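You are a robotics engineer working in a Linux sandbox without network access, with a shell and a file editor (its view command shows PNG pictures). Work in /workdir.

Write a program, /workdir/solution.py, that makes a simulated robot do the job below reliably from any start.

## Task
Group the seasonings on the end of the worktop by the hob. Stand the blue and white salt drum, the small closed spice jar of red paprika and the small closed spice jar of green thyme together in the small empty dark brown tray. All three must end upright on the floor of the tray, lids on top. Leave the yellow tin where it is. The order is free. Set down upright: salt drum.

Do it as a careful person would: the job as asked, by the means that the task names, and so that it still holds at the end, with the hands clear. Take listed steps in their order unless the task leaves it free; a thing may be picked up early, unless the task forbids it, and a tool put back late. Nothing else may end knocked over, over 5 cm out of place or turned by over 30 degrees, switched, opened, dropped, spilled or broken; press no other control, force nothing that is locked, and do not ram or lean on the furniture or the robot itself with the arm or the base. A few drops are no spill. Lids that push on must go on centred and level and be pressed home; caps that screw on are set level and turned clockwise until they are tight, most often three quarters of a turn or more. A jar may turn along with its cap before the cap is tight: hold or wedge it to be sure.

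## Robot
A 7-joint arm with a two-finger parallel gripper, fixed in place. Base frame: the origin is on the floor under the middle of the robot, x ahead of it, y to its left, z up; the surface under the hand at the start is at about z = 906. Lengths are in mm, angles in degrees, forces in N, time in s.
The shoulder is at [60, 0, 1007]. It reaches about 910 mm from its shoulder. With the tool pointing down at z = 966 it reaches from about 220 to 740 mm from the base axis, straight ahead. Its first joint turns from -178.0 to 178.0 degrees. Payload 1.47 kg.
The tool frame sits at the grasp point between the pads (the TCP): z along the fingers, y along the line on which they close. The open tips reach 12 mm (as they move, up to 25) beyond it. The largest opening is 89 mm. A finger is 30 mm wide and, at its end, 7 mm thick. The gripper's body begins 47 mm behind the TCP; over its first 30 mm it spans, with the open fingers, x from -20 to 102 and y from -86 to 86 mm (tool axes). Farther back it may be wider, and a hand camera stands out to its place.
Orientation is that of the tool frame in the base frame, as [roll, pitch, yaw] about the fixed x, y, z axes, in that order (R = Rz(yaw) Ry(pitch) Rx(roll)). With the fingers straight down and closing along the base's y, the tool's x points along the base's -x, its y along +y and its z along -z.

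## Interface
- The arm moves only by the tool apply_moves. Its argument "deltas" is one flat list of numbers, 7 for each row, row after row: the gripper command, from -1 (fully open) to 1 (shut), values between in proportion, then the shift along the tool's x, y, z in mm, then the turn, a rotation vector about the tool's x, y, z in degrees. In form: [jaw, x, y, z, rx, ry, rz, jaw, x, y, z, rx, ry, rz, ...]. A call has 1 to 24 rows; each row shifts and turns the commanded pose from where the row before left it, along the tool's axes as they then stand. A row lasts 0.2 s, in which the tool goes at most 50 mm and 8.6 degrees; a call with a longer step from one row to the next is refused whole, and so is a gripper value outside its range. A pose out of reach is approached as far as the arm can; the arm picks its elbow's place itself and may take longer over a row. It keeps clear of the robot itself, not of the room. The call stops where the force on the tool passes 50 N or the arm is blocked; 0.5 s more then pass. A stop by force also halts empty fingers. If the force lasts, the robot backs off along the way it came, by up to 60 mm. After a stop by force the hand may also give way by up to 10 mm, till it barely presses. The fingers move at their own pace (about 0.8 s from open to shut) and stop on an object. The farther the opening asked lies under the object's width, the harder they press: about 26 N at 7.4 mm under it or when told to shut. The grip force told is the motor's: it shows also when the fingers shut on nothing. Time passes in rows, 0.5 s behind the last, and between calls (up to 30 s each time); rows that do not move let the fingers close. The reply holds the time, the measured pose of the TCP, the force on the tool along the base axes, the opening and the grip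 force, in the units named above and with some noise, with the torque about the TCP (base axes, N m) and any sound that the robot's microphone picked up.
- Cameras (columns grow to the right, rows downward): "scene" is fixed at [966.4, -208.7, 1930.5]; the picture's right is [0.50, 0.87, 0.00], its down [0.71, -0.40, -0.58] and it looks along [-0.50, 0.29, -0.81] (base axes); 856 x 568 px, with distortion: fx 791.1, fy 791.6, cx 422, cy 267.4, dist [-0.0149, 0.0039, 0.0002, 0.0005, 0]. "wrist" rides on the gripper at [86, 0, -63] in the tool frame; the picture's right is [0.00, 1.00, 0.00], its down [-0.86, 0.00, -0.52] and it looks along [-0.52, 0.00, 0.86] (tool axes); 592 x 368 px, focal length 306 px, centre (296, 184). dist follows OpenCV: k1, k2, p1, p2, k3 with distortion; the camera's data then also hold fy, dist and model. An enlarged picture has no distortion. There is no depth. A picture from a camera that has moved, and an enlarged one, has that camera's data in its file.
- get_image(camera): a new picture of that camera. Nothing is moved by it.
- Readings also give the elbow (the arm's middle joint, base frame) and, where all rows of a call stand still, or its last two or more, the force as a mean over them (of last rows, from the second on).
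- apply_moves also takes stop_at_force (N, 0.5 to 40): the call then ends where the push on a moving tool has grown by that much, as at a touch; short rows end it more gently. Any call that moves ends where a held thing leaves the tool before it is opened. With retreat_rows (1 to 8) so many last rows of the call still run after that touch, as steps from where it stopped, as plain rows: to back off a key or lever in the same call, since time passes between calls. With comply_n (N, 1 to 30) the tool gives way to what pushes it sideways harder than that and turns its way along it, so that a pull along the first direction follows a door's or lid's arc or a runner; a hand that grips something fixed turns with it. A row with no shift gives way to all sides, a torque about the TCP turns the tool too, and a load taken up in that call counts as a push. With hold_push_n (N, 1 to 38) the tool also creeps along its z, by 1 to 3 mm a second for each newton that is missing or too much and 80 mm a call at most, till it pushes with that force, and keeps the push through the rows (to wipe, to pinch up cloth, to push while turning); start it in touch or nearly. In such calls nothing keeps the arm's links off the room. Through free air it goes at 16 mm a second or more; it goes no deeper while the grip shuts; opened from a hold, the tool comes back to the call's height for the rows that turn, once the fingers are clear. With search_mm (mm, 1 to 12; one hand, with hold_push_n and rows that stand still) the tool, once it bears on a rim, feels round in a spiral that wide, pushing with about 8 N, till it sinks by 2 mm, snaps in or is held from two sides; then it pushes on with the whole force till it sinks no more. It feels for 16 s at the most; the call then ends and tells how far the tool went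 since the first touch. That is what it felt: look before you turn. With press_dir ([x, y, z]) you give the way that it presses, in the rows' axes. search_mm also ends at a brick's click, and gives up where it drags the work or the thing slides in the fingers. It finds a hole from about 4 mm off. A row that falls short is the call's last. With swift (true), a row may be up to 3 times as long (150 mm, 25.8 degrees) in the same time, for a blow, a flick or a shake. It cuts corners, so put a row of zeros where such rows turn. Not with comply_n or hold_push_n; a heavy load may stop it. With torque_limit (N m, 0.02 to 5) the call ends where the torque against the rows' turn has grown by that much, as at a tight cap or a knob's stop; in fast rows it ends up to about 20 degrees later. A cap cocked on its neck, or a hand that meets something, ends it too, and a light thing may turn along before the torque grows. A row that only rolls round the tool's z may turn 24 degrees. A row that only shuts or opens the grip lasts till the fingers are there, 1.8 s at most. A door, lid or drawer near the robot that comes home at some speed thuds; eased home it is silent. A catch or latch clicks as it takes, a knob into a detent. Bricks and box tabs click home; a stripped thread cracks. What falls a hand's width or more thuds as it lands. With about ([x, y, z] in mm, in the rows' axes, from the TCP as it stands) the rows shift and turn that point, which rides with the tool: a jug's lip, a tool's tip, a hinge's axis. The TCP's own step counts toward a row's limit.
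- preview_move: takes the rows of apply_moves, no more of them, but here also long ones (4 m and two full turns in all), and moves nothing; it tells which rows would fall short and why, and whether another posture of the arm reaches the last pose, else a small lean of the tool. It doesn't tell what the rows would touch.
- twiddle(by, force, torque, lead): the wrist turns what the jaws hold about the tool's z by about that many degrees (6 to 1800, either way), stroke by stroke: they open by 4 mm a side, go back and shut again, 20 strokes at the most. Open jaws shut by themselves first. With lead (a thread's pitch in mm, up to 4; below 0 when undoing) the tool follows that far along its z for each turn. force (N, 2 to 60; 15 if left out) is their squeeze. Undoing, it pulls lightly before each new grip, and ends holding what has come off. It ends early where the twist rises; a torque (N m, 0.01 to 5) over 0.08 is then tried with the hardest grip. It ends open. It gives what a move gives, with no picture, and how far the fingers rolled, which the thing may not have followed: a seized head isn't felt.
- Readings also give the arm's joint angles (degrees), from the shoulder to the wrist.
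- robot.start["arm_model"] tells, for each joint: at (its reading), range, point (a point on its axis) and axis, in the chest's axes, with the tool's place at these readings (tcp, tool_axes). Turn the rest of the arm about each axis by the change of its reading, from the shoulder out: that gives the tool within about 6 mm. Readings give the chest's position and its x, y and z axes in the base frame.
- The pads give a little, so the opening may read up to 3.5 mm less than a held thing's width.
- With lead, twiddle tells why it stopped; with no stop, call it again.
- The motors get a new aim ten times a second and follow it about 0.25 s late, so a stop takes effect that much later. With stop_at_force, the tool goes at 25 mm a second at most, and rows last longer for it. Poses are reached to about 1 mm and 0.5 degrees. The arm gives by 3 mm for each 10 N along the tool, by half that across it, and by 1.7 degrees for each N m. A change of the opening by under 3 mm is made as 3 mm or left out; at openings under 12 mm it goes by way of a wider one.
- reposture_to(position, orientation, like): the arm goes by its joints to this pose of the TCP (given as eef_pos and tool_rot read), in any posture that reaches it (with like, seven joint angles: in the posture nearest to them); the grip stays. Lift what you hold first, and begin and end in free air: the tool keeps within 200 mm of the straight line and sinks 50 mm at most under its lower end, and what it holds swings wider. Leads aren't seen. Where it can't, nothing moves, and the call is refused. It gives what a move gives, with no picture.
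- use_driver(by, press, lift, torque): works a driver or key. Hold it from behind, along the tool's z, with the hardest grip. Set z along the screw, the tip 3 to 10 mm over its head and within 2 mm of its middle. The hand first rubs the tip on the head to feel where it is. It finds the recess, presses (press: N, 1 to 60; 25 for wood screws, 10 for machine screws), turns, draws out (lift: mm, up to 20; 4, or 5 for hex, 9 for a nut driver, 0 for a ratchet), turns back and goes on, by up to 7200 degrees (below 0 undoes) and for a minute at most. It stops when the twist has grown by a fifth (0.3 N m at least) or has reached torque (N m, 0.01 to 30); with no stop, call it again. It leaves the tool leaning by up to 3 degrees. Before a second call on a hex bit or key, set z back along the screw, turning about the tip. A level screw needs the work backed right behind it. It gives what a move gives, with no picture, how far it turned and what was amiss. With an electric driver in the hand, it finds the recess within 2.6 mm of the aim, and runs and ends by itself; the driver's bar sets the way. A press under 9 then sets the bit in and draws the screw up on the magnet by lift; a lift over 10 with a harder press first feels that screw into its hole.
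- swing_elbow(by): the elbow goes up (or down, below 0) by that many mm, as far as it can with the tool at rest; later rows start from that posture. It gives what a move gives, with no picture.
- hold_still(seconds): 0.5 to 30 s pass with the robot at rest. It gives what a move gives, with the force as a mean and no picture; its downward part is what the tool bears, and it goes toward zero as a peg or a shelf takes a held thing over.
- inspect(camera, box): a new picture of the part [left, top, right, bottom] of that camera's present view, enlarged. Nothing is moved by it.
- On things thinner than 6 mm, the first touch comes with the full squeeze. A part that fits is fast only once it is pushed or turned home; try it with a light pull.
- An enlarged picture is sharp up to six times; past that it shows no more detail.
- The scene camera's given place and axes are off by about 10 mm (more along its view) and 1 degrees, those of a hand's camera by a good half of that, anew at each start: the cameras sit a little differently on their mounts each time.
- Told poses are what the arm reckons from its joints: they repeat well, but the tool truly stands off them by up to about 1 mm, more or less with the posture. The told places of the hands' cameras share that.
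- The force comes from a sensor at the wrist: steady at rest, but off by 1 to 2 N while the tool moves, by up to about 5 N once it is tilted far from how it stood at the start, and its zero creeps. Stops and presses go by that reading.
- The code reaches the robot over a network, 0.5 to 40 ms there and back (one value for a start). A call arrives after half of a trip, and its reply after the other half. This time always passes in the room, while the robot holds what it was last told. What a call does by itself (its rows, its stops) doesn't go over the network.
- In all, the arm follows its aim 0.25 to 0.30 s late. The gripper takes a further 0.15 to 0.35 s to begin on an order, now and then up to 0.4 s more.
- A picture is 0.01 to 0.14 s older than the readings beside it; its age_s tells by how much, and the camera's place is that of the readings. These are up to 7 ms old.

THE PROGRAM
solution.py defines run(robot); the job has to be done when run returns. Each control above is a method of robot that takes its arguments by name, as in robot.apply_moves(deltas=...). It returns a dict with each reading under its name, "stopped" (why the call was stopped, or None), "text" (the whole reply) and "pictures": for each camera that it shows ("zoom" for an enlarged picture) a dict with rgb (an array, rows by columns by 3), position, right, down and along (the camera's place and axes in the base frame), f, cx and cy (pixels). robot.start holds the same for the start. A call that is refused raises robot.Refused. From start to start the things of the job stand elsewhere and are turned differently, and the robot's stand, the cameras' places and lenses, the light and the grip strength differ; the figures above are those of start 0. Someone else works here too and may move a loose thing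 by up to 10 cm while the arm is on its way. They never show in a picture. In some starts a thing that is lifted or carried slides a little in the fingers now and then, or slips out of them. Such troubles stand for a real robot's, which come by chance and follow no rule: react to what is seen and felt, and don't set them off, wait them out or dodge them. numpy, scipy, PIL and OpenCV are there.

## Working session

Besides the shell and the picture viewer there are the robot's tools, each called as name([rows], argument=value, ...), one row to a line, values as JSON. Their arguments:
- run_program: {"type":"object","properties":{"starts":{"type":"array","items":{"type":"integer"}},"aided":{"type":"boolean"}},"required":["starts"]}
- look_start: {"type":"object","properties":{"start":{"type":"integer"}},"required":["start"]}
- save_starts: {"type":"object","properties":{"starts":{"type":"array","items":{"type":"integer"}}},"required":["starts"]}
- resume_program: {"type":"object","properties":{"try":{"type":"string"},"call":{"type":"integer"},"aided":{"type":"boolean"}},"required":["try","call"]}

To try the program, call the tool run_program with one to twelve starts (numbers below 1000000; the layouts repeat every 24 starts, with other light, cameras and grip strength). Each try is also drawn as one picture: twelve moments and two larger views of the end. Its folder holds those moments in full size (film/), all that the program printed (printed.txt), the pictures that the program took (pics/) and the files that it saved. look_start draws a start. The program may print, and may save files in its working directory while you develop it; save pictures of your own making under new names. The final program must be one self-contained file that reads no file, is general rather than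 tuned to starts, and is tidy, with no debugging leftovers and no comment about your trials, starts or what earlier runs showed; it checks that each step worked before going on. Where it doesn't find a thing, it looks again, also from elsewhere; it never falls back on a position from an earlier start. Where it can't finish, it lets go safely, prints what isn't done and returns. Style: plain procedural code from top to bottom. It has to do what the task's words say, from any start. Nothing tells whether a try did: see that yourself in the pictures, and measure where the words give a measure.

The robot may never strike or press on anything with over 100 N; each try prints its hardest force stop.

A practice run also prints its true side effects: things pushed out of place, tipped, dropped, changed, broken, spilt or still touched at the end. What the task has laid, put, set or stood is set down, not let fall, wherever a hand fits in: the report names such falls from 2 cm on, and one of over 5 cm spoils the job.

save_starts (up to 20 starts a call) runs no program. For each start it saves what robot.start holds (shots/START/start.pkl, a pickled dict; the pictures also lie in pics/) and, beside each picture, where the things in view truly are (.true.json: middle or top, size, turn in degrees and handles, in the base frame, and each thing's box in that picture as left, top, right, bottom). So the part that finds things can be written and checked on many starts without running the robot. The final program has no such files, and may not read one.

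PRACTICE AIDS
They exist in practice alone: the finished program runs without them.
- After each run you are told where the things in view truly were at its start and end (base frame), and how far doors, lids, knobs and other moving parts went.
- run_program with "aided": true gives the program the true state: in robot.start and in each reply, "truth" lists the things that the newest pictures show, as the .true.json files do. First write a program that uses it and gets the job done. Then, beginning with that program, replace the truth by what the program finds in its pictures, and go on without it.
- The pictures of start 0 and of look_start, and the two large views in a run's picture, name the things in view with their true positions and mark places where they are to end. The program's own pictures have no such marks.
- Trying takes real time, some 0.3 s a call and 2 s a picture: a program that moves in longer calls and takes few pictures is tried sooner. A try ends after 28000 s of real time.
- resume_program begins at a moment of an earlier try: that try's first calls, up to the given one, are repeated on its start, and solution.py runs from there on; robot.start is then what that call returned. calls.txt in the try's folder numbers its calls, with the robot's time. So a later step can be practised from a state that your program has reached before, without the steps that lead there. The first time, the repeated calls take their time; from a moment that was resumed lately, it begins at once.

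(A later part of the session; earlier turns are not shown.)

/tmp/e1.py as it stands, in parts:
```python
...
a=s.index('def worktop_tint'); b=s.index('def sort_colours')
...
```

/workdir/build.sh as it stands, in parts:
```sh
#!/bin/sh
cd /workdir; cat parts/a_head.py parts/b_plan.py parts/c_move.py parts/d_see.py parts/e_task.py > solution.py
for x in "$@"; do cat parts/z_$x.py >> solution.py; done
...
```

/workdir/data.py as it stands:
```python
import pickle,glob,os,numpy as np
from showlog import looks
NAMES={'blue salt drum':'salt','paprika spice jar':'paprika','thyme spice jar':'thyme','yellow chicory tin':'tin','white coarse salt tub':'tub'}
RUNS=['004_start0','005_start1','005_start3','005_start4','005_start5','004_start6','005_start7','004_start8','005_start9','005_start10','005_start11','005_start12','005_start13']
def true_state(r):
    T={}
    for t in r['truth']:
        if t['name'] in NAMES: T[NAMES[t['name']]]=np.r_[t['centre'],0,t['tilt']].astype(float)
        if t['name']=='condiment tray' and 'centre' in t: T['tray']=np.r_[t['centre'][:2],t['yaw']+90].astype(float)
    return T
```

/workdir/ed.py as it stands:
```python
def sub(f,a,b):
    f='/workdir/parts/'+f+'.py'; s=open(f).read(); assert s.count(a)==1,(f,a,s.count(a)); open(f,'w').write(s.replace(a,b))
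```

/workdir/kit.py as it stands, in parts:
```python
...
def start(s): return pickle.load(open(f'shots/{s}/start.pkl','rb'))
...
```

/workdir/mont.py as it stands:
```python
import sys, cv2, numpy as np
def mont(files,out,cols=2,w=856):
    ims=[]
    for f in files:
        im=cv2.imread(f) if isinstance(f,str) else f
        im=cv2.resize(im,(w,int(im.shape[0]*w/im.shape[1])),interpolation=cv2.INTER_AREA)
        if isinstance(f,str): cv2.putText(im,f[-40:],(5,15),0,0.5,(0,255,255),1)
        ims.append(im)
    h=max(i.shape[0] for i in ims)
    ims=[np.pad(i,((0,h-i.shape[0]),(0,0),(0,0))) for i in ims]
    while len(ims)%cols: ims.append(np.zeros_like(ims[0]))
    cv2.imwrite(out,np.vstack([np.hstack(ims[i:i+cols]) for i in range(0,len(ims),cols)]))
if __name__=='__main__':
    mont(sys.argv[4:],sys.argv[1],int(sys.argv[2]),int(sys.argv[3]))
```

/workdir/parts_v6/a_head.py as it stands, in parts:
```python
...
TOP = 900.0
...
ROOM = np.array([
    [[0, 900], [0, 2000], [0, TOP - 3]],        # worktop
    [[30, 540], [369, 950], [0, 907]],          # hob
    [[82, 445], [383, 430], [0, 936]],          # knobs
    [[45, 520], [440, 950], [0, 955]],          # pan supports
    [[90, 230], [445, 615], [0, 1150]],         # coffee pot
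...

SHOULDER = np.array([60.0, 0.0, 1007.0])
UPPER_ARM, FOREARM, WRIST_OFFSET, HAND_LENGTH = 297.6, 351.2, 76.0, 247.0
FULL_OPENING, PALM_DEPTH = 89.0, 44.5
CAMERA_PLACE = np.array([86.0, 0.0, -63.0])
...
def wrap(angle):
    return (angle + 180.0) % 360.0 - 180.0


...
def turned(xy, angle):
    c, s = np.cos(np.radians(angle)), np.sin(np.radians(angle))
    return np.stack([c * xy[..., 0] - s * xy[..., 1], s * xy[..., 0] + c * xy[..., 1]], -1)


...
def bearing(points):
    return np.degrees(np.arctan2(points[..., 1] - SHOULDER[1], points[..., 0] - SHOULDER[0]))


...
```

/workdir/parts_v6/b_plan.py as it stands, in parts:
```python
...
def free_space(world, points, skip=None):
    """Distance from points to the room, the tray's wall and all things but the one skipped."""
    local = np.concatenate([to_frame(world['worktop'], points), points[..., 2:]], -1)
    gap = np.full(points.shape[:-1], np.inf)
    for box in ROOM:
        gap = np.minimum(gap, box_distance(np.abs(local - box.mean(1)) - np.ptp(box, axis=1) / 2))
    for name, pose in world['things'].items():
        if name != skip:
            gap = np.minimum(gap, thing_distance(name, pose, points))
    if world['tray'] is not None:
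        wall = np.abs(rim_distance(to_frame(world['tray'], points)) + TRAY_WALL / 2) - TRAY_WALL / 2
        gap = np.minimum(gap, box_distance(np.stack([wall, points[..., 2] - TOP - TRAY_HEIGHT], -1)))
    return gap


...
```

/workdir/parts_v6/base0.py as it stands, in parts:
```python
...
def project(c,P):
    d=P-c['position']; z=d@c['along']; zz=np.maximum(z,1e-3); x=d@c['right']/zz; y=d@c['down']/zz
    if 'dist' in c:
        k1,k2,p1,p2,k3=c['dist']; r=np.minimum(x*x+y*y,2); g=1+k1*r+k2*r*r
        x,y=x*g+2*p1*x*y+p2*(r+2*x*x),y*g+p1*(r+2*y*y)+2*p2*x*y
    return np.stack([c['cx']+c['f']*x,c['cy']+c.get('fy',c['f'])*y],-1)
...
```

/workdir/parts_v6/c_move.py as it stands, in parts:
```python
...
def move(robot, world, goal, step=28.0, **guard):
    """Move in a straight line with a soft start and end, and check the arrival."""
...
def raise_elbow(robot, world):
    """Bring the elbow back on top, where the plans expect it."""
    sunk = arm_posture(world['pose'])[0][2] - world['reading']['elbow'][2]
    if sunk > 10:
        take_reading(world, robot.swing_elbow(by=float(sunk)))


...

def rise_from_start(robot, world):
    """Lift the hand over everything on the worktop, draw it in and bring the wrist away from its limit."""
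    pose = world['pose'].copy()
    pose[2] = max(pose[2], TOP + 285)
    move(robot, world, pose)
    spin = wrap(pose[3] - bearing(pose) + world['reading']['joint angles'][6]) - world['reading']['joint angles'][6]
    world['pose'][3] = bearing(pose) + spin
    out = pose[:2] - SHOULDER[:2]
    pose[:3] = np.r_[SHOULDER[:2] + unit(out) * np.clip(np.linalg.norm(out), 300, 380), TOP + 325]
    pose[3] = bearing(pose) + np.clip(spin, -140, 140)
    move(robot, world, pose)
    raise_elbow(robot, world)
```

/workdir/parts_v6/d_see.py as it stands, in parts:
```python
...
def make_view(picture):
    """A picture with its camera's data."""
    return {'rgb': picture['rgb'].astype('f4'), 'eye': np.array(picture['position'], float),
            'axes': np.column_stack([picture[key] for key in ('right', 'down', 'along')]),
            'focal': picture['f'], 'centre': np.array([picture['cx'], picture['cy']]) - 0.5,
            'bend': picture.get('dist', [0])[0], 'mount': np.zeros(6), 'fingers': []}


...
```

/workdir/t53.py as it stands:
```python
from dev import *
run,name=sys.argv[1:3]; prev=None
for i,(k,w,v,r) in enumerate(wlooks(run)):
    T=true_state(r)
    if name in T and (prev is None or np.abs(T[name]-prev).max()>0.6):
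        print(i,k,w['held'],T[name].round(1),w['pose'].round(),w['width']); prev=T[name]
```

```bash
cd /workdir && python - <<'EOF'
import pickle
L=pickle.load(open('runs/018_start175/log.pkl','rb'))
for i in (5,11): print(L[i][1],L[i][2]['text'],[k for k in L[i][2]])
EOF
python mont.py tmp/a.png 2 856 runs/018_start175/pics/*000*scene.png $(ls runs/018_start175/pics/*wrist.png | head -1) 2>&1 | tail -1; ls runs/018_start175/pics | head -5
```

```text
{'deltas': [-1.0, -4.214247563302707, -6.866457419744165, -7.1000000000001355, -7.016709298534876e-15, 1.7235016747783145e-47, 0.0, -1.0, -4.214247563302735, -6.866457419744221, -7.099999999999909, 0.0, 0.0, 0.0, -1.0, 0.0, 0.0, 0.0, 0.0, 0.0, 0.0]} t: 2.5
eef_pos: [-143.9, 332.5, 1215.8]
tool_rot: [-180.0, 0.0, 180.0]
ft_force: [-0.2, 0.2, -0.3]
moment: [-0.04, -0.02, 0.0]
width: 88.8
grip_force: 0.1
joint angles: [120.3, -10.1, 1.0, 86.1, 0.2, 103.9, -58.6]
elbow: [59.0, -0.1, 1305.1]
out of reach, approached as far as the arm can: row 2 (row 2: the arm would meet the robot's body; short by 11.0 mm and 0.0 degrees)
joints allow a turn about the tool's z of: [240.0, -120.0]
chest position: [0.0, 0.1, 1007.0]
chest axes: [[1.0, 0.0, 0.0], [0.0, 1.0, 0.0], [0.0, 0.0, 1.0]] ['stopped', 'text', 't', 'eef_pos', 'tool_rot', 'ft_force', 'moment', 'width', 'grip_force', 'joint angles', 'elbow', 'out of reach, approached as far as the arm can', "joints allow a turn about the tool's z of", 'chest position', 'chest axes', 'truth', 'pictures']
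{'deltas': [-1.0, -2.6743741703635355, -4.279570434751691, -4.6000000000001355, -7.016709298534876e-15, 1.7235016747783145e-47, 0.0, -1.0, -2.6743741703635355, -4.279570434751747, -4.599999999999909, 0.0, 0.0, 0.0, -1.0, 0.0, 0.0, 0.0, 0.0, 0.0, 0.0]} t: 6.2
eef_pos: [-143.9, 332.5, 1215.8]
tool_rot: [-180.0, 0.0, 180.0]
ft_force: [-0.3, 0.3, -0.2]
moment: [-0.05, -0.04, 0.0]
width: 88.8
grip_force: 0.1
joint angles: [120.3, -10.0, 1.0, 86.1, 0.2, 104.0, -58.6]
elbow: [59.0, -0.1, 1305.1]
out of reach, approached as far as the arm can: row 1 (row 1: the arm would meet the robot's body; short by 7.0 mm and 0.0 degrees)
joints allow a turn about the tool's z of: [240.0, -120.0]
chest position: [0.0, 0.1, 1007.0]
chest axes: [[1.0, 0.0, 0.0], [0.0, 1.0, 0.0], [0.0, 0.0, 1.0]] ['stopped', 'text', 't', 'eef_pos', 'tool_rot', 'ft_force', 'moment', 'width', 'grip_force', 'joint angles', 'elbow', 'out of reach, approached as far as the arm can', "joints allow a turn about the tool's z of", 'chest position', 'chest axes', 'truth', 'pictures']
000_scene.json
000_scene.png
000_wrist.json
000_wrist.png
001_scene.json
```

View /workdir/runs/018_start175/film.png

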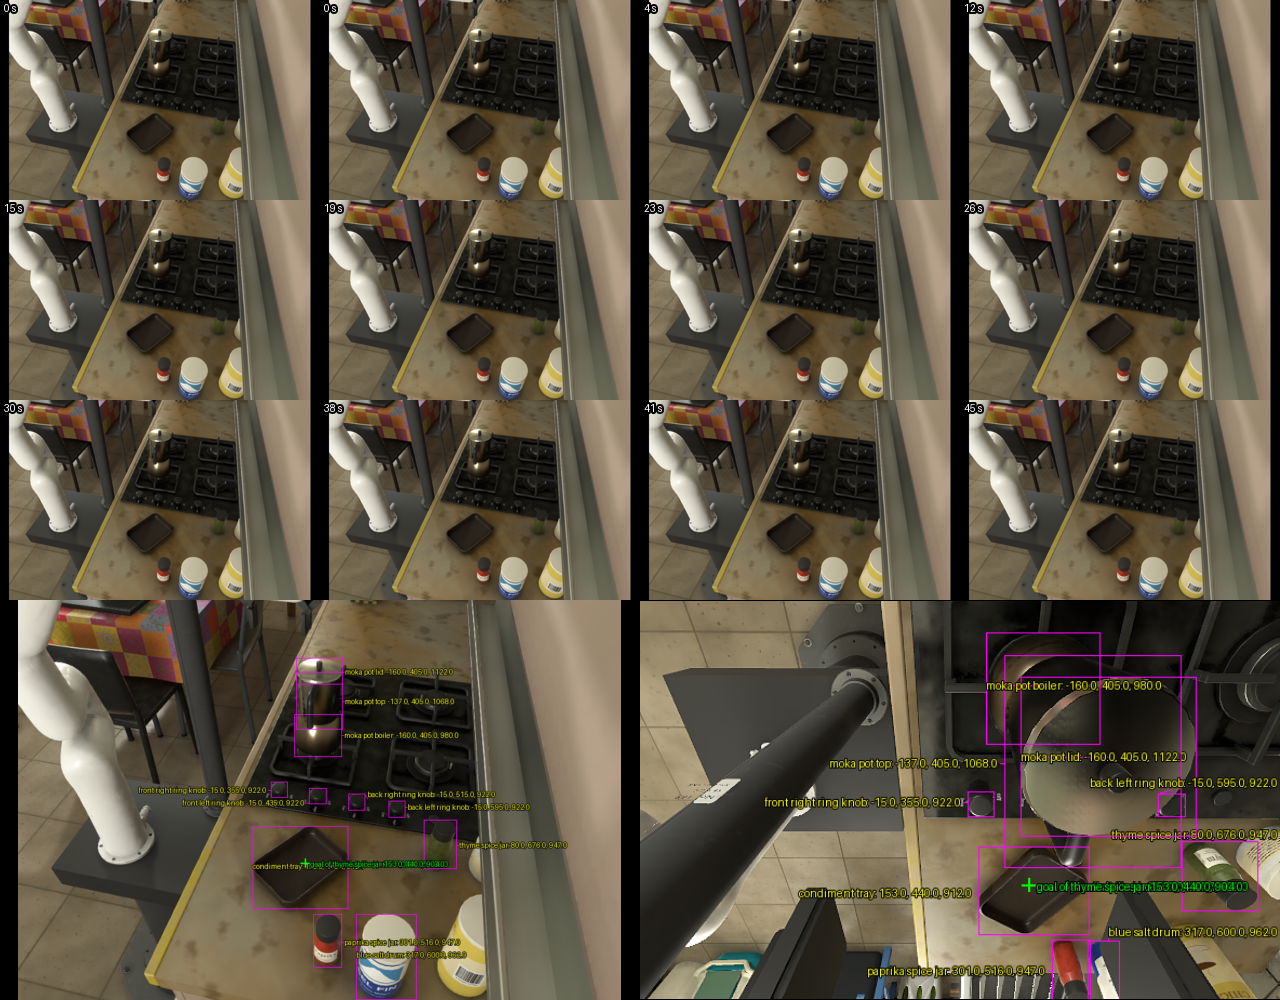

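```bash
cd /workdir && cat > t59.py <<'EOF'
from dev import *
L=pickle.load(open('runs/018_start175/log.pkl','rb')); d=L[0][2]
V=[make_view(d['pictures'][c]) for c in ('wrist','scene')]
ims=[]
for v in V:
    im=(255*(v['rgb'][...,::-1]/255)**0.7).astype('u1').copy()
    for x in range(-300,201,100):
        for y in range(-200,301,100):
            q=project(v,np.array([[x,y,740.]]))[0]
            if np.abs(q).max()<2000: cv2.circle(im,tuple(q.astype(int).tolist()),2,(0,255,0),-1); cv2.putText(im,f'{x},{y}',tuple((q+3).astype(int).tolist()),0,.35,(0,255,255))
    ims.append(im)
mont(ims,'tmp/a.png',2,900)
EOF
python t59.py
```

```text
(no output)
```

View /workdir/tmp/a.png

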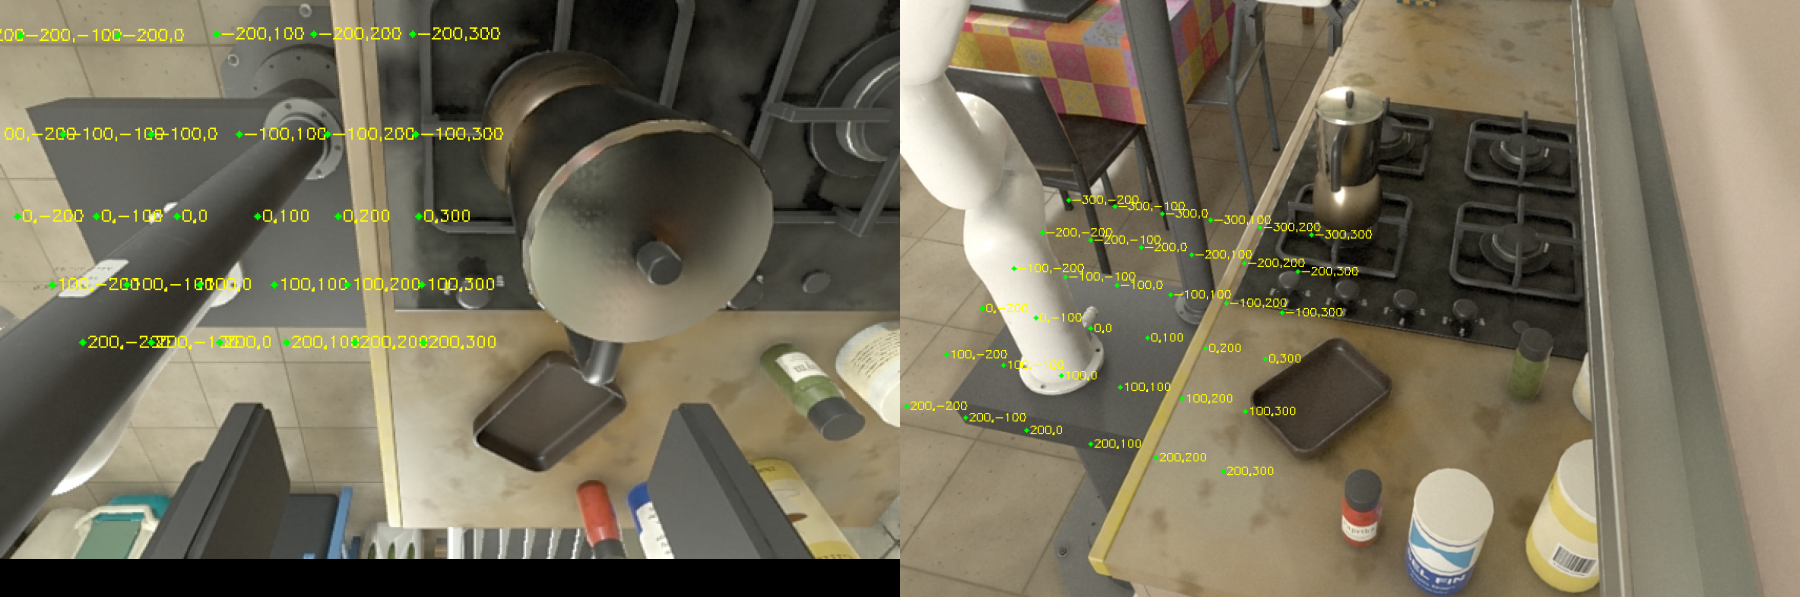

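```bash
cd /workdir && cat > t60.py <<'EOF'
from dev import *
ims=[]
for s in (0,1,4,6,30,7,2455,15,2428,2454,13,9):
    v=make_view(kit.start(s)['pictures']['scene'])
    im=(255*(v['rgb'][...,::-1]/255)**0.7).astype('u1').copy()
    for y,c in((160,(0,255,0)),(-160,(0,0,255))):
        for z in range(740,2000,40):
            p=np.array([[-100,y,z]],float)
            if (p[0]-v['eye'])@v['axes'][:,2]>50:
                q=project(v,p)[0]
                if np.abs(q).max()<2000: cv2.circle(im,tuple(q.astype(int).tolist()),3,c,-1)
    cv2.putText(im,str(s),(5,30),0,1,(0,255,255),2); ims.append(im)
mont(ims,'tmp/a.png',4,470)
EOF
python t60.py
```

```text
(no output)
```

View /workdir/tmp/a.png

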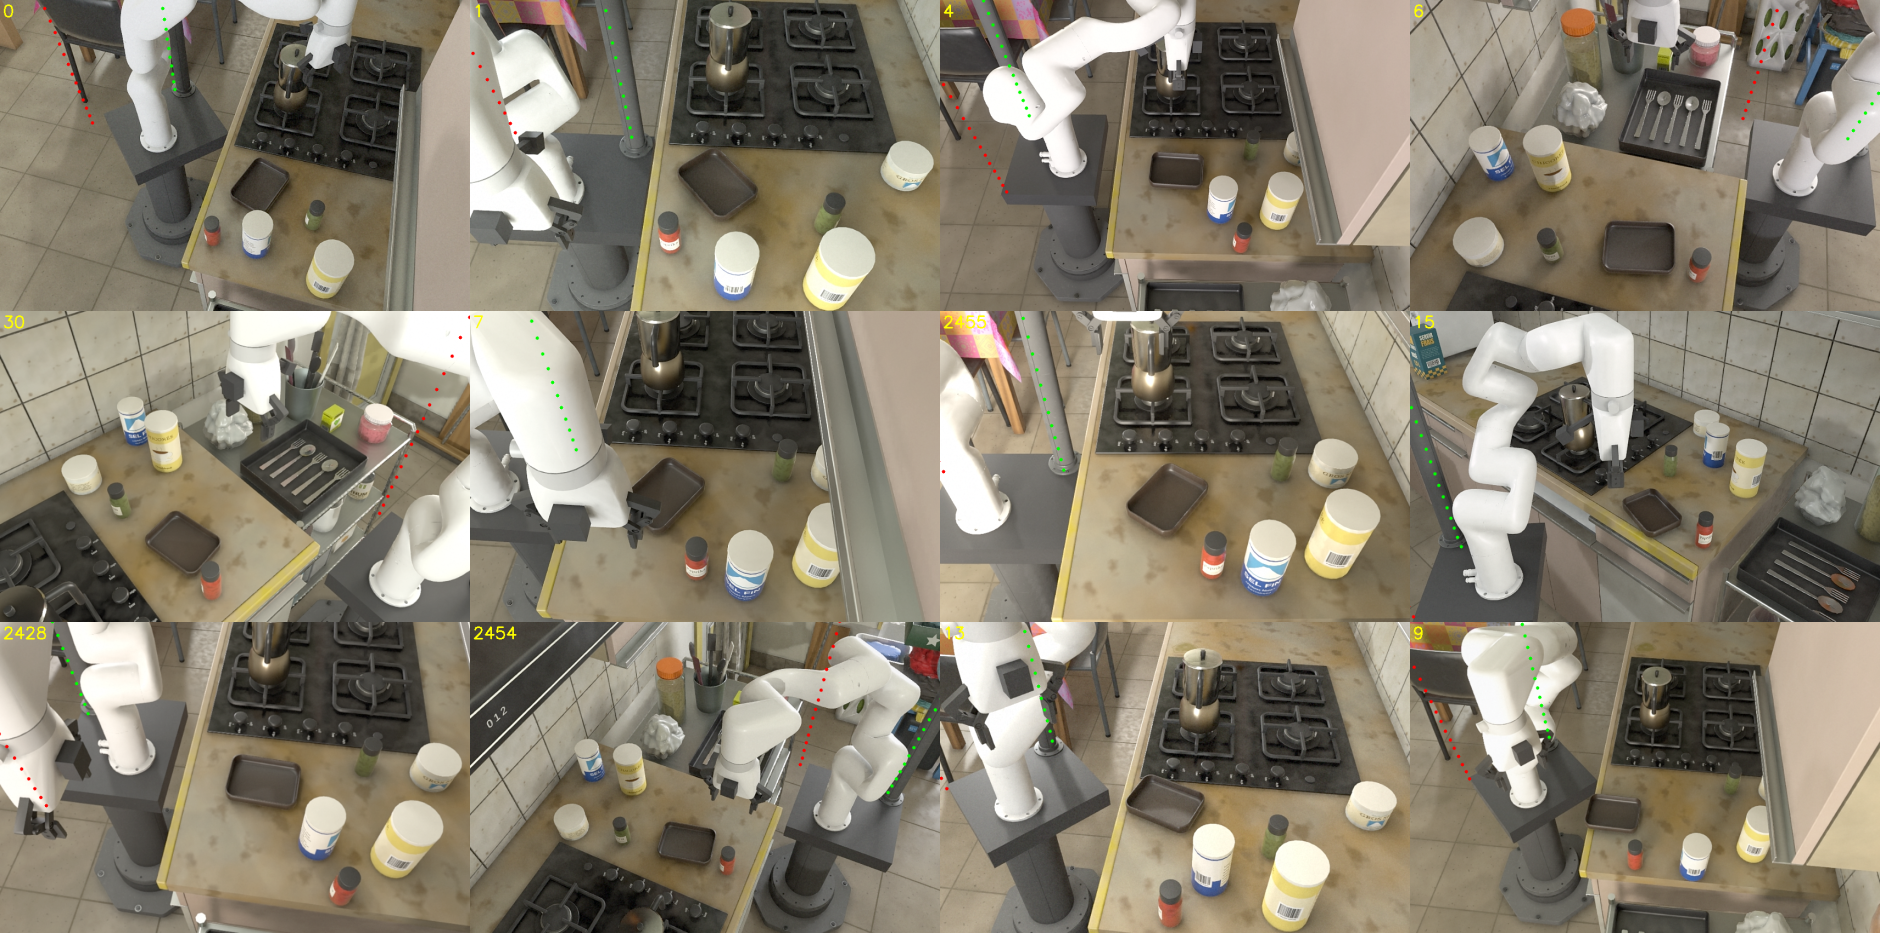

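```bash
cd /workdir && python - <<'EOF'
from ed import sub
sub('a_head',"SHOULDER = np.array([60.0, 0.0, 1007.0])\n","SHOULDER = np.array([60.0, 0.0, 1007.0])\nMAST, MAST_RADIUS, MAST_BEARING = np.array([-108.0, 168.0]), 26.0, 100.0      # on the robot's stand; the arm's safe bearing\n")
sub('b_plan','''    """Distance from points to the room, the tray's wall and all things but the one skipped."""''','''    """Distance from points to the mast, the room, the tray's wall and all things but the one skipped."""''')
sub('b_plan',"    gap = np.full(points.shape[:-1], np.inf)\n    for box in ROOM:","    gap = np.linalg.norm(points[..., :2] - MAST, axis=-1) - MAST_RADIUS\n    for box in ROOM:")
s=open('parts/c_move.py').read()
a=s.index('def rise_from_start')
s=s[:a]+'''def rise_from_start(robot, world):
    """Lift the hand over everything on the worktop, draw it in, and get away from the mast and the wrist's limit."""
    def round_shoulder(reach, angle, height, spin):
        return np.r_[SHOULDER[:2] + turned(np.array([reach, 0]), angle), height, angle + spin, 0]

    pose, roll = world['pose'], world['reading']['joint angles'][6]
    reach, angle = np.linalg.norm(pose[:2] - SHOULDER[:2]), bearing(pose)
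    spin = wrap(pose[3] - angle + roll) - roll
    pose[3] = angle + spin
    move(robot, world, round_shoulder(reach, angle - 5 * (angle > MAST_BEARING), max(pose[2], TOP + 285), spin))
    move(robot, world, round_shoulder(np.clip(reach, 300, 380), min(angle, MAST_BEARING), TOP + 325, np.clip(spin, -140, 140)))
    raise_elbow(robot, world)


'''
open('parts/c_move.py','w').write(s)
EOF
cat runs/018_start180/out.txt | cut -c1-170; echo; sed -n '5,16p' runs/018_start174/out.txt | cut -c1-170; python t53.py 018_start174 paprika; echo;  tail -14 runs/018_start177/out.txt | cut -c1-170; python t53.py 018_start177 salt
```

```text
worktop 2 [549. -86. 900.  43.   0.] 11.4
Letting go and looking again: there is no clear way for the hand.
worktop 4 [555. -71. 900.  45.   0.] 12.7
worktop 4 [555. -71. 900.  45.   0.] 12.9
survey 44.2 look 6 missing [] sal[0.5,-1.8] tin[-0.0,-1.7] tub[-0.4,-2.5] pap[0.1,-1.2] thy[0.0,-1.8] tra[-0.3,-0.6,-0.5] mount [-3.   1.3 -0.8 -0.4  0.   0.1]
PLAN 44.2 paprika tray 9 [ 0.  0. 18.  0.] [512.  95. 965. 160.   0.] [364. 182. 969. 160.   0.] 1.0
  review 7  pap[0.4,-1.1] 0.1
  review 8  pap[0.5,-1.2] 0.1
  review 17  pap[1.0,-0.6,-0.6] tra[0.7,-1.6,-0.4] 0.1
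  touch -0.1 [-0.1, 0.1, 0.4] 39.6
  review 18  pap[1.2,-0.7] 0.1
PLAN 99.9 thyme tray 27 [-4.  0. 17. 12.] [546. 417. 965. 125.  12.] [390. 222. 969.  70.  12.] 5.6
  review 19  thy[0.2,-1.4] 0.1
  review 20  thy[0.2,-1.2] 0.1
  review 27  pap[1.2,-0.7] thy[-0.0,-0.2,-0.3] tra[1.0,-1.5,-0.3] 0.1
  touch 0.1 [0.4, 0.1, 0.5] 39.6
  review 28  thy[-0.4,-0.4] 0.1
PLAN 140.9 salt tray 6 [ 0.  0. 22.  0.] [609. 117. 985. 140.   0.] [434. 168. 989. 140.   0.] 0.2
  review 29  sal[0.6,-1.9] 0.1
  review 30  sal[0.7,-2.2] 0.0
  review 37  sal[0.8,-1.1,3.4] pap[0.9,-0.7] thy[-0.1,-0.8] tra[1.0,-1.5,-0.3] 0.0
  touch 3.9 [0.2, 0.0, -4.7] 67.2
  review 38  sal[0.6,-1.6] 0.1
survey 212.6 look 42 missing [] tin[0.6,-1.3] tub[0.1,-1.7] sal[0.6,-1.5] pap[0.9,-1.0] thy[0.3,-1.2] tra[0.4,-2.3,-1.0] mount [-3.   1.3 -0.8 -0.4  0.   0.1]
The salt drum, the paprika jar and the thyme jar stand in the tray.
END 212.6 167

PLAN 38.2 paprika tray 7 [ 0.  0. 18.  0.] [ 469. -228.  965.  110.    0.] [ 463. -311.  969.  110.    0.] 0.4
  review 5  pap[2.3,1.8] 0.1
  review 6  pap[1.9,1.8] 0.2
  SLIDE 10 6.5 39.2 pap[-2.3,3.3,13.0,-0.1,13.0]
  review 11  pap[-1.9,3.6,13.2,0.3,13.0] tra[1.3,0.7,0.1] 0.1
  touch 15.2 [-0.3, -0.3, 0.5] 39.2
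Letting go and looking again: the paprika touched down too early.
  touch 14.9 [0.3, -0.1, 0.2] 39.2
survey 118.7 look 16 missing [] tin[0.5,-0.1] tub[2.1,-1.3] sal[0.9,-0.4] pap[2.5,0.2] thy[2.0,-0.6] tra[2.3,0.5,0.4] mount [-5.2 -2.2 -7.   0.2 -0.   0.7]
PLAN 118.7 thyme tray 16 [-2.  0.  7. 12.] [ 503. -529.  955. -100.   12.] [ 417. -323.  959. -150.   12.] 3.2
  review 17  thy[1.5,-0.3] 0.0
  review 18  thy[1.3,-0.1] 0.0
0 find_room None [ 466. -230.  947.    0.    0.] [ 378. -104. 1199. -180.    0.] 88.8
8 carry paprika [ 468. -229.  989.    0.    0.] [ 468. -229. 1007.  110.    0.] 39.6
9 carry paprika [ 465. -270.  986.    0.    0.] [ 465. -270. 1007.  110.    0.] 39.6
10 carry paprika [ 466. -294.  970.    0.   13.] [ 464. -291. 1007.  110.    0.] 39.2
11 carry paprika [ 465. -314.  976.    0.   13.] [ 463. -310. 1014.  110.   -0.] 39.2
12 put_back paprika [ 463. -314.  954.    0.   13.] [ 461. -311.  991.  110.   -0.] 39.2
13 survey None [ 460. -303.  951.    0.    0.] [ 412. -208. 1221.   89.    0.] 88.4

  touch -0.5 [0.2, 0.0, 0.8] 40.0
  review 29  thy[0.7,0.0] 0.1
PLAN 126.6 salt tray 13 [-7.  0. 32. 12.] [673. 170. 995.  30.  12.] [428. 129. 999.  30.  12.] 0.4
  review 30  sal[1.4,-0.0] 0.0
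  review 31 MOVED sal[0.7,-0.4] tin[2.7,-0.7] tub[3.2,-0.9] pap[0.7,1.4] thy[0.7,0.0] tra[2.0,1.5,-0.4] 0.1
PLAN 136.3 salt tray 16 [-7.  0. 32. 12.] [683. 253. 995.  15.  12.] [428. 129. 999.  30.  12.] 1.0
  review 32  sal[0.5,-0.2] 0.0
  review 33  sal[0.0,-0.2] 0.0
  review 41  sal[-0.2,-0.5,2.4,0.0,5.0] pap[0.7,1.4] thy[0.7,0.0] tra[2.4,2.4,-1.3] 0.1
  touch 5.7 [0.1, -0.1, -4.7] 67.2
  review 42 MOVED sal[0.3,0.2] tin[2.7,-0.7] tub[3.2,-0.9] pap[-0.3,0.4] thy[-0.3,0.0] tra[1.4,1.4,-1.3] 0.2
survey 205.1 look 46 missing [] tin[2.8,-0.8] tub[3.8,-0.8] sal[0.9,1.1] pap[0.3,1.8] thy[1.2,2.3] tra[1.8,2.5,-0.3] mount [ 2.5 -4.3  2.6  0.   0.1  1. ]
The salt drum, the paprika jar and the thyme jar stand in the tray.
END 205.1 174
0 find_room None [672. 170. 962.   0.   0.] [ 316.  338. 1209. -180.   -0.] 88.8
31 reach_for None [682. 253. 962.   0.   0.] [ 658.  162. 1078.   30.   12.] 88.8
35 carry salt [ 682.  254. 1004.    0.    0.] [ 682.  252. 1036.   15.   12.] 67.2
36 carry salt [ 597.  212. 1001.    0.    2.] [ 597.  212. 1036.   20.   12.] 67.2
37 carry salt [ 512.  171. 1001.    0.    2.] [ 512.  170. 1036.   25.   12.] 67.2
38 carry salt [ 492.  160. 1001.    0.    6.] [ 491.  159. 1036.   26.   12.] 67.2
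39 carry salt [ 471.  150. 1001.    0.    5.] [ 470.  149. 1036.   27.   12.] 67.2
40 carry salt [ 450.  139. 1001.    0.    5.] [ 450.  139. 1036.   29.   12.] 67.2
41 carry salt [ 428.  129. 1002.    0.    5.] [ 428.  128. 1036.   30.   12.] 67.2
42 transfer None [439. 136. 966.   0.   0.] [ 413.  121. 1087.   30.   12.] 83.6
```

```bash
cd /workdir && ls && cat build.sh && wc -l parts/*.py && cat parts/a_head.py
```

```text
both.sh
build.sh
col.py
data.py
dev.py
ed.py
ed1.py
ed2.py
ed3.py
ed4.py
ed5.py
ed6.py
ed7.py
ev.sh
judge.py
kit.py
mont.py
parts
parts_v1
parts_v2
parts_v3
parts_v4
parts_v5
parts_v6
pics
rect.py
runs
sh.sh
shots
showlog.py
solution.py
start0
summ.py
summ2.py
sv.py
t1.py
t10.py
t11.py
t12.py
t12b.py
t13.py
t14.py
t15.py
t16.py
t17.py
t18.py
t19.py
t2.py
t20.py
t21.py
t22.py
t23.py
t24.py
t25.py
t26.py
t27.py
t28.py
t29.py
t3.py
t30.py
t31.py
t32.py
t33.py
t34.py
t35.py
t36.py
t37.py
t38.py
t39.py
t4.py
t40.py
t41.py
t42.py
t43.py
t44.py
t45.py
t46.py
t47.py
t48.py
t49.py
t5.py
t50.py
t51.py
t52.py
t53.py
t54.py
t55.py
t56.py
t57.py
t58.py
t59.py
t6.py
t60.py
t7.py
t8.py
t9.py
tmp
tri.py
tri2.py
#!/bin/sh
cd /workdir; cat parts/a_head.py parts/b_plan.py parts/c_move.py parts/d_see.py parts/e_task.py > solution.py
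for x in "$@"; do cat parts/z_$x.py >> solution.py; done
python -c "import ast;ast.parse(open('solution.py').read())"; wc -l solution.py
  237 parts/a_head.py
  110 parts/aided.py
  347 parts/b_plan.py
   50 parts/base0.py
   88 parts/c_move.py
  457 parts/d_see.py
  297 parts/e_task.py
   25 parts/exp1.py
   12 parts/exp2.py
   43 parts/kin0.py
   46 parts/reg0.py
   52 parts/z_dev.py
   29 parts/z_slide.py
   27 parts/z_tip.py
 1820 total
"""Stand the salt drum, the paprika jar and the thyme jar in the small brown tray.

Lengths are in mm, angles in degrees, all in the base frame unless said otherwise.
A tool pose is [x, y, z, heading, pitch]: the fingers close along a level line, the camera is on the
heading's side, and the fingers swing from straight down toward the heading by the pitch.
A thing's pose is [x, y, z, heading, tilt]: its middle, and the lean of its lid toward the heading.
The tray and the worktop have such poses too, at the worktop's height and with no tilt.
The worktop's own axes start at the front corner of its end: u runs to the wall, v to the hob.
"""
import itertools

import cv2
import numpy as np
from scipy.optimize import least_squares, minimize
from scipy.sparse import csr_matrix
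from scipy.sparse.csgraph import dijkstra
from scipy.spatial.transform import Rotation

TOP = 900.0
SIZES = {'paprika': (20, 95), 'thyme': (20, 95), 'salt': (35, 125), 'tin': (41, 150), 'tub': (43, 62)}
WANTED = ('paprika', 'thyme', 'salt')
JARS = ('paprika', 'thyme')
CAP_RADIUS, CAP_HEIGHT = 17.6, 19.0
TRAY_HALF = np.array([75.0, 55.0])
TRAY_WALL, TRAY_FLOOR, TRAY_HEIGHT, TRAY_CORNER = 3.0, 4.0, 25.0, 18.0

# For each thing: the height of its lower part, the colours above that and the colours below.
COLOURS = {
    'salt': (32, {'white': 1, 'blue': 1}, {'blue': 1, 'white': 0.2}),
    'tin': (135, {'white': 1}, {'yellow': 1, 'white': 0.3}),
    'tub': (54, {'white': 1}, {'white': 1}),
    'paprika': (66, {'grey': 1}, {'red': 1, 'white': 0.3, 'green': -1}),
    'thyme': (66, {'grey': 1}, {'green': 1, 'white': 0.3, 'red': -1}),
    'tray': (0, {'dark': 1}, {'any': 1, 'dark': -0.8}),
}
# Bands under the lid that show how deep a thing is held: its colour, and (from, to, whether it is there).
LID_MARKS = {
    'salt': ('blue', [(108, 113.5, 0), (113.5, 117.5, 1), (117.5, 123, 0)]),
    'paprika': ('dark', [(68, 76.5, 0), (76.5, 84, 1)]),
    'thyme': ('dark', [(68, 76.5, 0), (76.5, 84, 1)]),
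}
SLIDES = np.arange(-6, 50, 0.5)
ENOUGH_EDGE = 18
WORKTOP_COLOUR = np.array([126.0, 106.7, 73.5])

# The fixed room as boxes (u, v, z from and to), with a margin.
ROOM = np.array([
    [[0, 900], [0, 2000], [0, TOP - 3]],        # worktop
    [[30, 540], [369, 950], [0, 907]],          # hob
    [[82, 445], [383, 430], [0, 936]],          # knobs
    [[45, 520], [440, 950], [0, 955]],          # pan supports
    [[90, 230], [445, 615], [0, 1150]],         # coffee pot
    [[664, 900], [-900, 2000], [0, 2500]],      # wall
    [[330, 900], [-235, 200], [1400, 2500]],    # wall cupboard
    [[205, 900], [200, 2000], [1550, 2500]],    # headroom over the hob
    [[355, 900], [-900, -115], [0, 2500]],      # things that stand and hang beyond the end
], float)

# Zones (u, v from and to) that tell the worktop from above, with weights for tan, dark and thin yellow.
WORKTOP_ZONES = [
    ((20, 670, 0, 370), (1, -0.2, 0)),          # the free end
    ((30, 540, 370, 950), (-1, 0.6, 0)),        # hob
    ((540, 670, 370, 950), (0.5, -0.5, 0)),     # behind the hob
    ((0, 20, 0, 380), (0, 0, 40)),              # strip on the front edge
    ((-110, 0, -110, 950), (-1, 0, -2)),        # in front
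    ((0, 670, -110, 0), (-1, 0, -2)),           # beyond the end
    ((670, 770, -110, 950), (-0.7, -0.3, 0)),   # wall
]
WORKTOP_EDGES = np.array([
    [[30, -1, 0], [650, -1, 0]], [[0, 10, 0], [0, 600, 0]], [[670, 10, 0], [670, 600, 0]],
    [[40, 370, 5], [530, 370, 5]], [[31, 380, 5], [31, 600, 5]],
], float)

SHOULDER = np.array([60.0, 0.0, 1007.0])
MAST, MAST_RADIUS, MAST_BEARING = np.array([-108.0, 168.0]), 26.0, 100.0      # on the robot's stand; the arm's safe bearing
UPPER_ARM, FOREARM, WRIST_OFFSET, HAND_LENGTH = 297.6, 351.2, 76.0, 247.0
FULL_OPENING, PALM_DEPTH = 89.0, 44.5
CAMERA_PLACE = np.array([86.0, 0.0, -63.0])
CAMERA_AXES = np.array([[0, 1, 0], [-0.855, 0, -0.518], [-0.518, 0, 0.855]]).T
MOUNT_SPREAD = np.array([5, 5, 9, 0.5, 0.5, 0.5])
UP = np.array([0.0, 0.0, 1.0])
CARRY_HEIGHT = 42.0
SAFE_LEVEL = TOP + 195
APPROACH = 85.0
WIDE_GAP, NARROW_GAP = 16.0, 8.0


class Trouble(Exception):
    """A step did not work out."""


# ---------------------------------------------------------------- geometry

def unit(v):
    return v / np.maximum(np.linalg.norm(v, axis=-1, keepdims=True), 1e-9)


def dot(a, b):
    return np.einsum('...i,...i->...', a, b)


def wrap(angle):
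    return (angle + 180.0) % 360.0 - 180.0


def ramp(x, zero, one):
    return np.clip((x - zero) / (one - zero), 0, 1)


def grid(*ranges):
    return np.stack(np.meshgrid(*ranges, indexing='ij'), -1).reshape(-1, len(ranges)).astype(float)


def in_parts(rows, size):
    return np.array_split(rows, len(rows) // size + 1)


def turned(xy, angle):
    c, s = np.cos(np.radians(angle)), np.sin(np.radians(angle))
    return np.stack([c * xy[..., 0] - s * xy[..., 1], s * xy[..., 0] + c * xy[..., 1]], -1)


def to_frame(frame, points):
    return turned(points[..., :2] - frame[..., :2], -frame[..., 3])


def from_frame(frame, points):
    return turned(points[..., :2], frame[..., 3]) + frame[..., :2]


def tool_axes(pose):
    """Rotation matrices whose columns are the tool's x, y and z."""
    h, p = np.radians(pose[..., 3]), np.radians(pose[..., 4])
    x = np.stack([np.cos(p) * np.cos(h), np.cos(p) * np.sin(h), np.sin(p)], -1)
    z = np.stack([np.sin(p) * np.cos(h), np.sin(p) * np.sin(h), -np.cos(p)], -1)
    return np.stack([x, np.cross(z, x), z], -1)


def lid_direction(pose):
    h, t = np.radians(pose[..., 3]), np.radians(pose[..., 4])
    return np.stack([np.sin(t) * np.cos(h), np.sin(t) * np.sin(h), np.cos(t)], -1)


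def body_axes(pose):
    """Rotation matrices whose columns are a thing's own x, y and z; z points to its lid."""
    z = lid_direction(pose)
    y = tool_axes(pose)[..., 1] * -1
    return np.stack([np.cross(y, z), y, z], -1)


def placed(pose, local):
    """Base coordinates of points (M, 3) that are given in a thing's own axes."""
    return pose[..., None, :3] + local @ np.swapaxes(body_axes(pose), -1, -2)


def shifted(pose, by):
    out = np.array(pose, float)
    out[..., :3] += by
    return out


def backed_off(pose, distance):
    return shifted(pose, -distance * tool_axes(pose)[..., 2])


def bearing(points):
    return np.degrees(np.arctan2(points[..., 1] - SHOULDER[1], points[..., 0] - SHOULDER[0]))


def unwound(pose):
    """The same pose, with its heading within half a turn of the arm's own bearing."""
    out = np.array(pose, float)
    out[..., 3] = bearing(out) + wrap(out[..., 3] - bearing(out))
    return out


def held_pose(tool, grip):
    """Pose of a held thing. A grip is its middle in the tool frame and the pitch that sets it upright."""
    middle = tool[..., :3] + np.einsum('...ij,...j->...i', tool_axes(tool), grip[..., :3])
    return np.concatenate([middle, tool[..., 3:4], grip[..., 3:] - tool[..., 4:]], -1)


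def holding_pose(middle, heading, pitch, grip):
    """Tool pose that has a held thing's middle at the given place."""
    pose = np.zeros(np.shape(heading) + (5,))
    pose[..., 3], pose[..., 4] = heading, pitch
    pose[..., :3] = middle - np.einsum('...ij,...j->...i', tool_axes(pose), grip[..., :3])
    return unwound(pose)


def box_distance(excess):
    """Signed distance to a box, from how far a point lies beyond each pair of its faces."""
    return np.linalg.norm(np.maximum(excess, 0), axis=-1) + np.minimum(excess.max(-1), 0)


def thing_distance(name, pose, points):
    radius, height = SIZES[name]
    d = points - pose[..., :3]
    along = dot(d, lid_direction(pose))
    across = np.sqrt(np.maximum(dot(d, d) - along ** 2, 0))
    return box_distance(np.stack([across - radius, np.abs(along) - height / 2], -1))


def half_height(name, pose):
    """How far a thing's lowest point lies under its middle."""
    radius, height = SIZES[name]
    tilt = np.radians(pose[..., 4])
    return np.abs(np.cos(tilt)) * height / 2 + np.abs(np.sin(tilt)) * radius


def lid_radius(name):
    return CAP_RADIUS if name in JARS else SIZES[name][0]


def is_upright(pose):
    return abs(pose[4]) < 8


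def thing_surface(name):
    """Points on the side of a thing, in its own axes."""
    radius, height = SIZES[name]
    angle, level = grid(np.arange(0, 360, 22.5), [-0.5, -0.2, 0.15, 0.5]).T
    return np.c_[turned(np.array([radius, 0.0]), angle), level * height]


def rim_distance(local):
    """Signed distance to the tray's outer edge, in the tray's own frame."""
    return box_distance(np.abs(local) - TRAY_HALF + TRAY_CORNER) - TRAY_CORNER


def floor_level(world, points):
    """Height of the worktop or of the tray's floor under the points."""
    if world['tray'] is None:
        return np.full(points.shape[:-1], TOP)
    return TOP + TRAY_FLOOR * (rim_distance(to_frame(world['tray'], points)) < 0)
```

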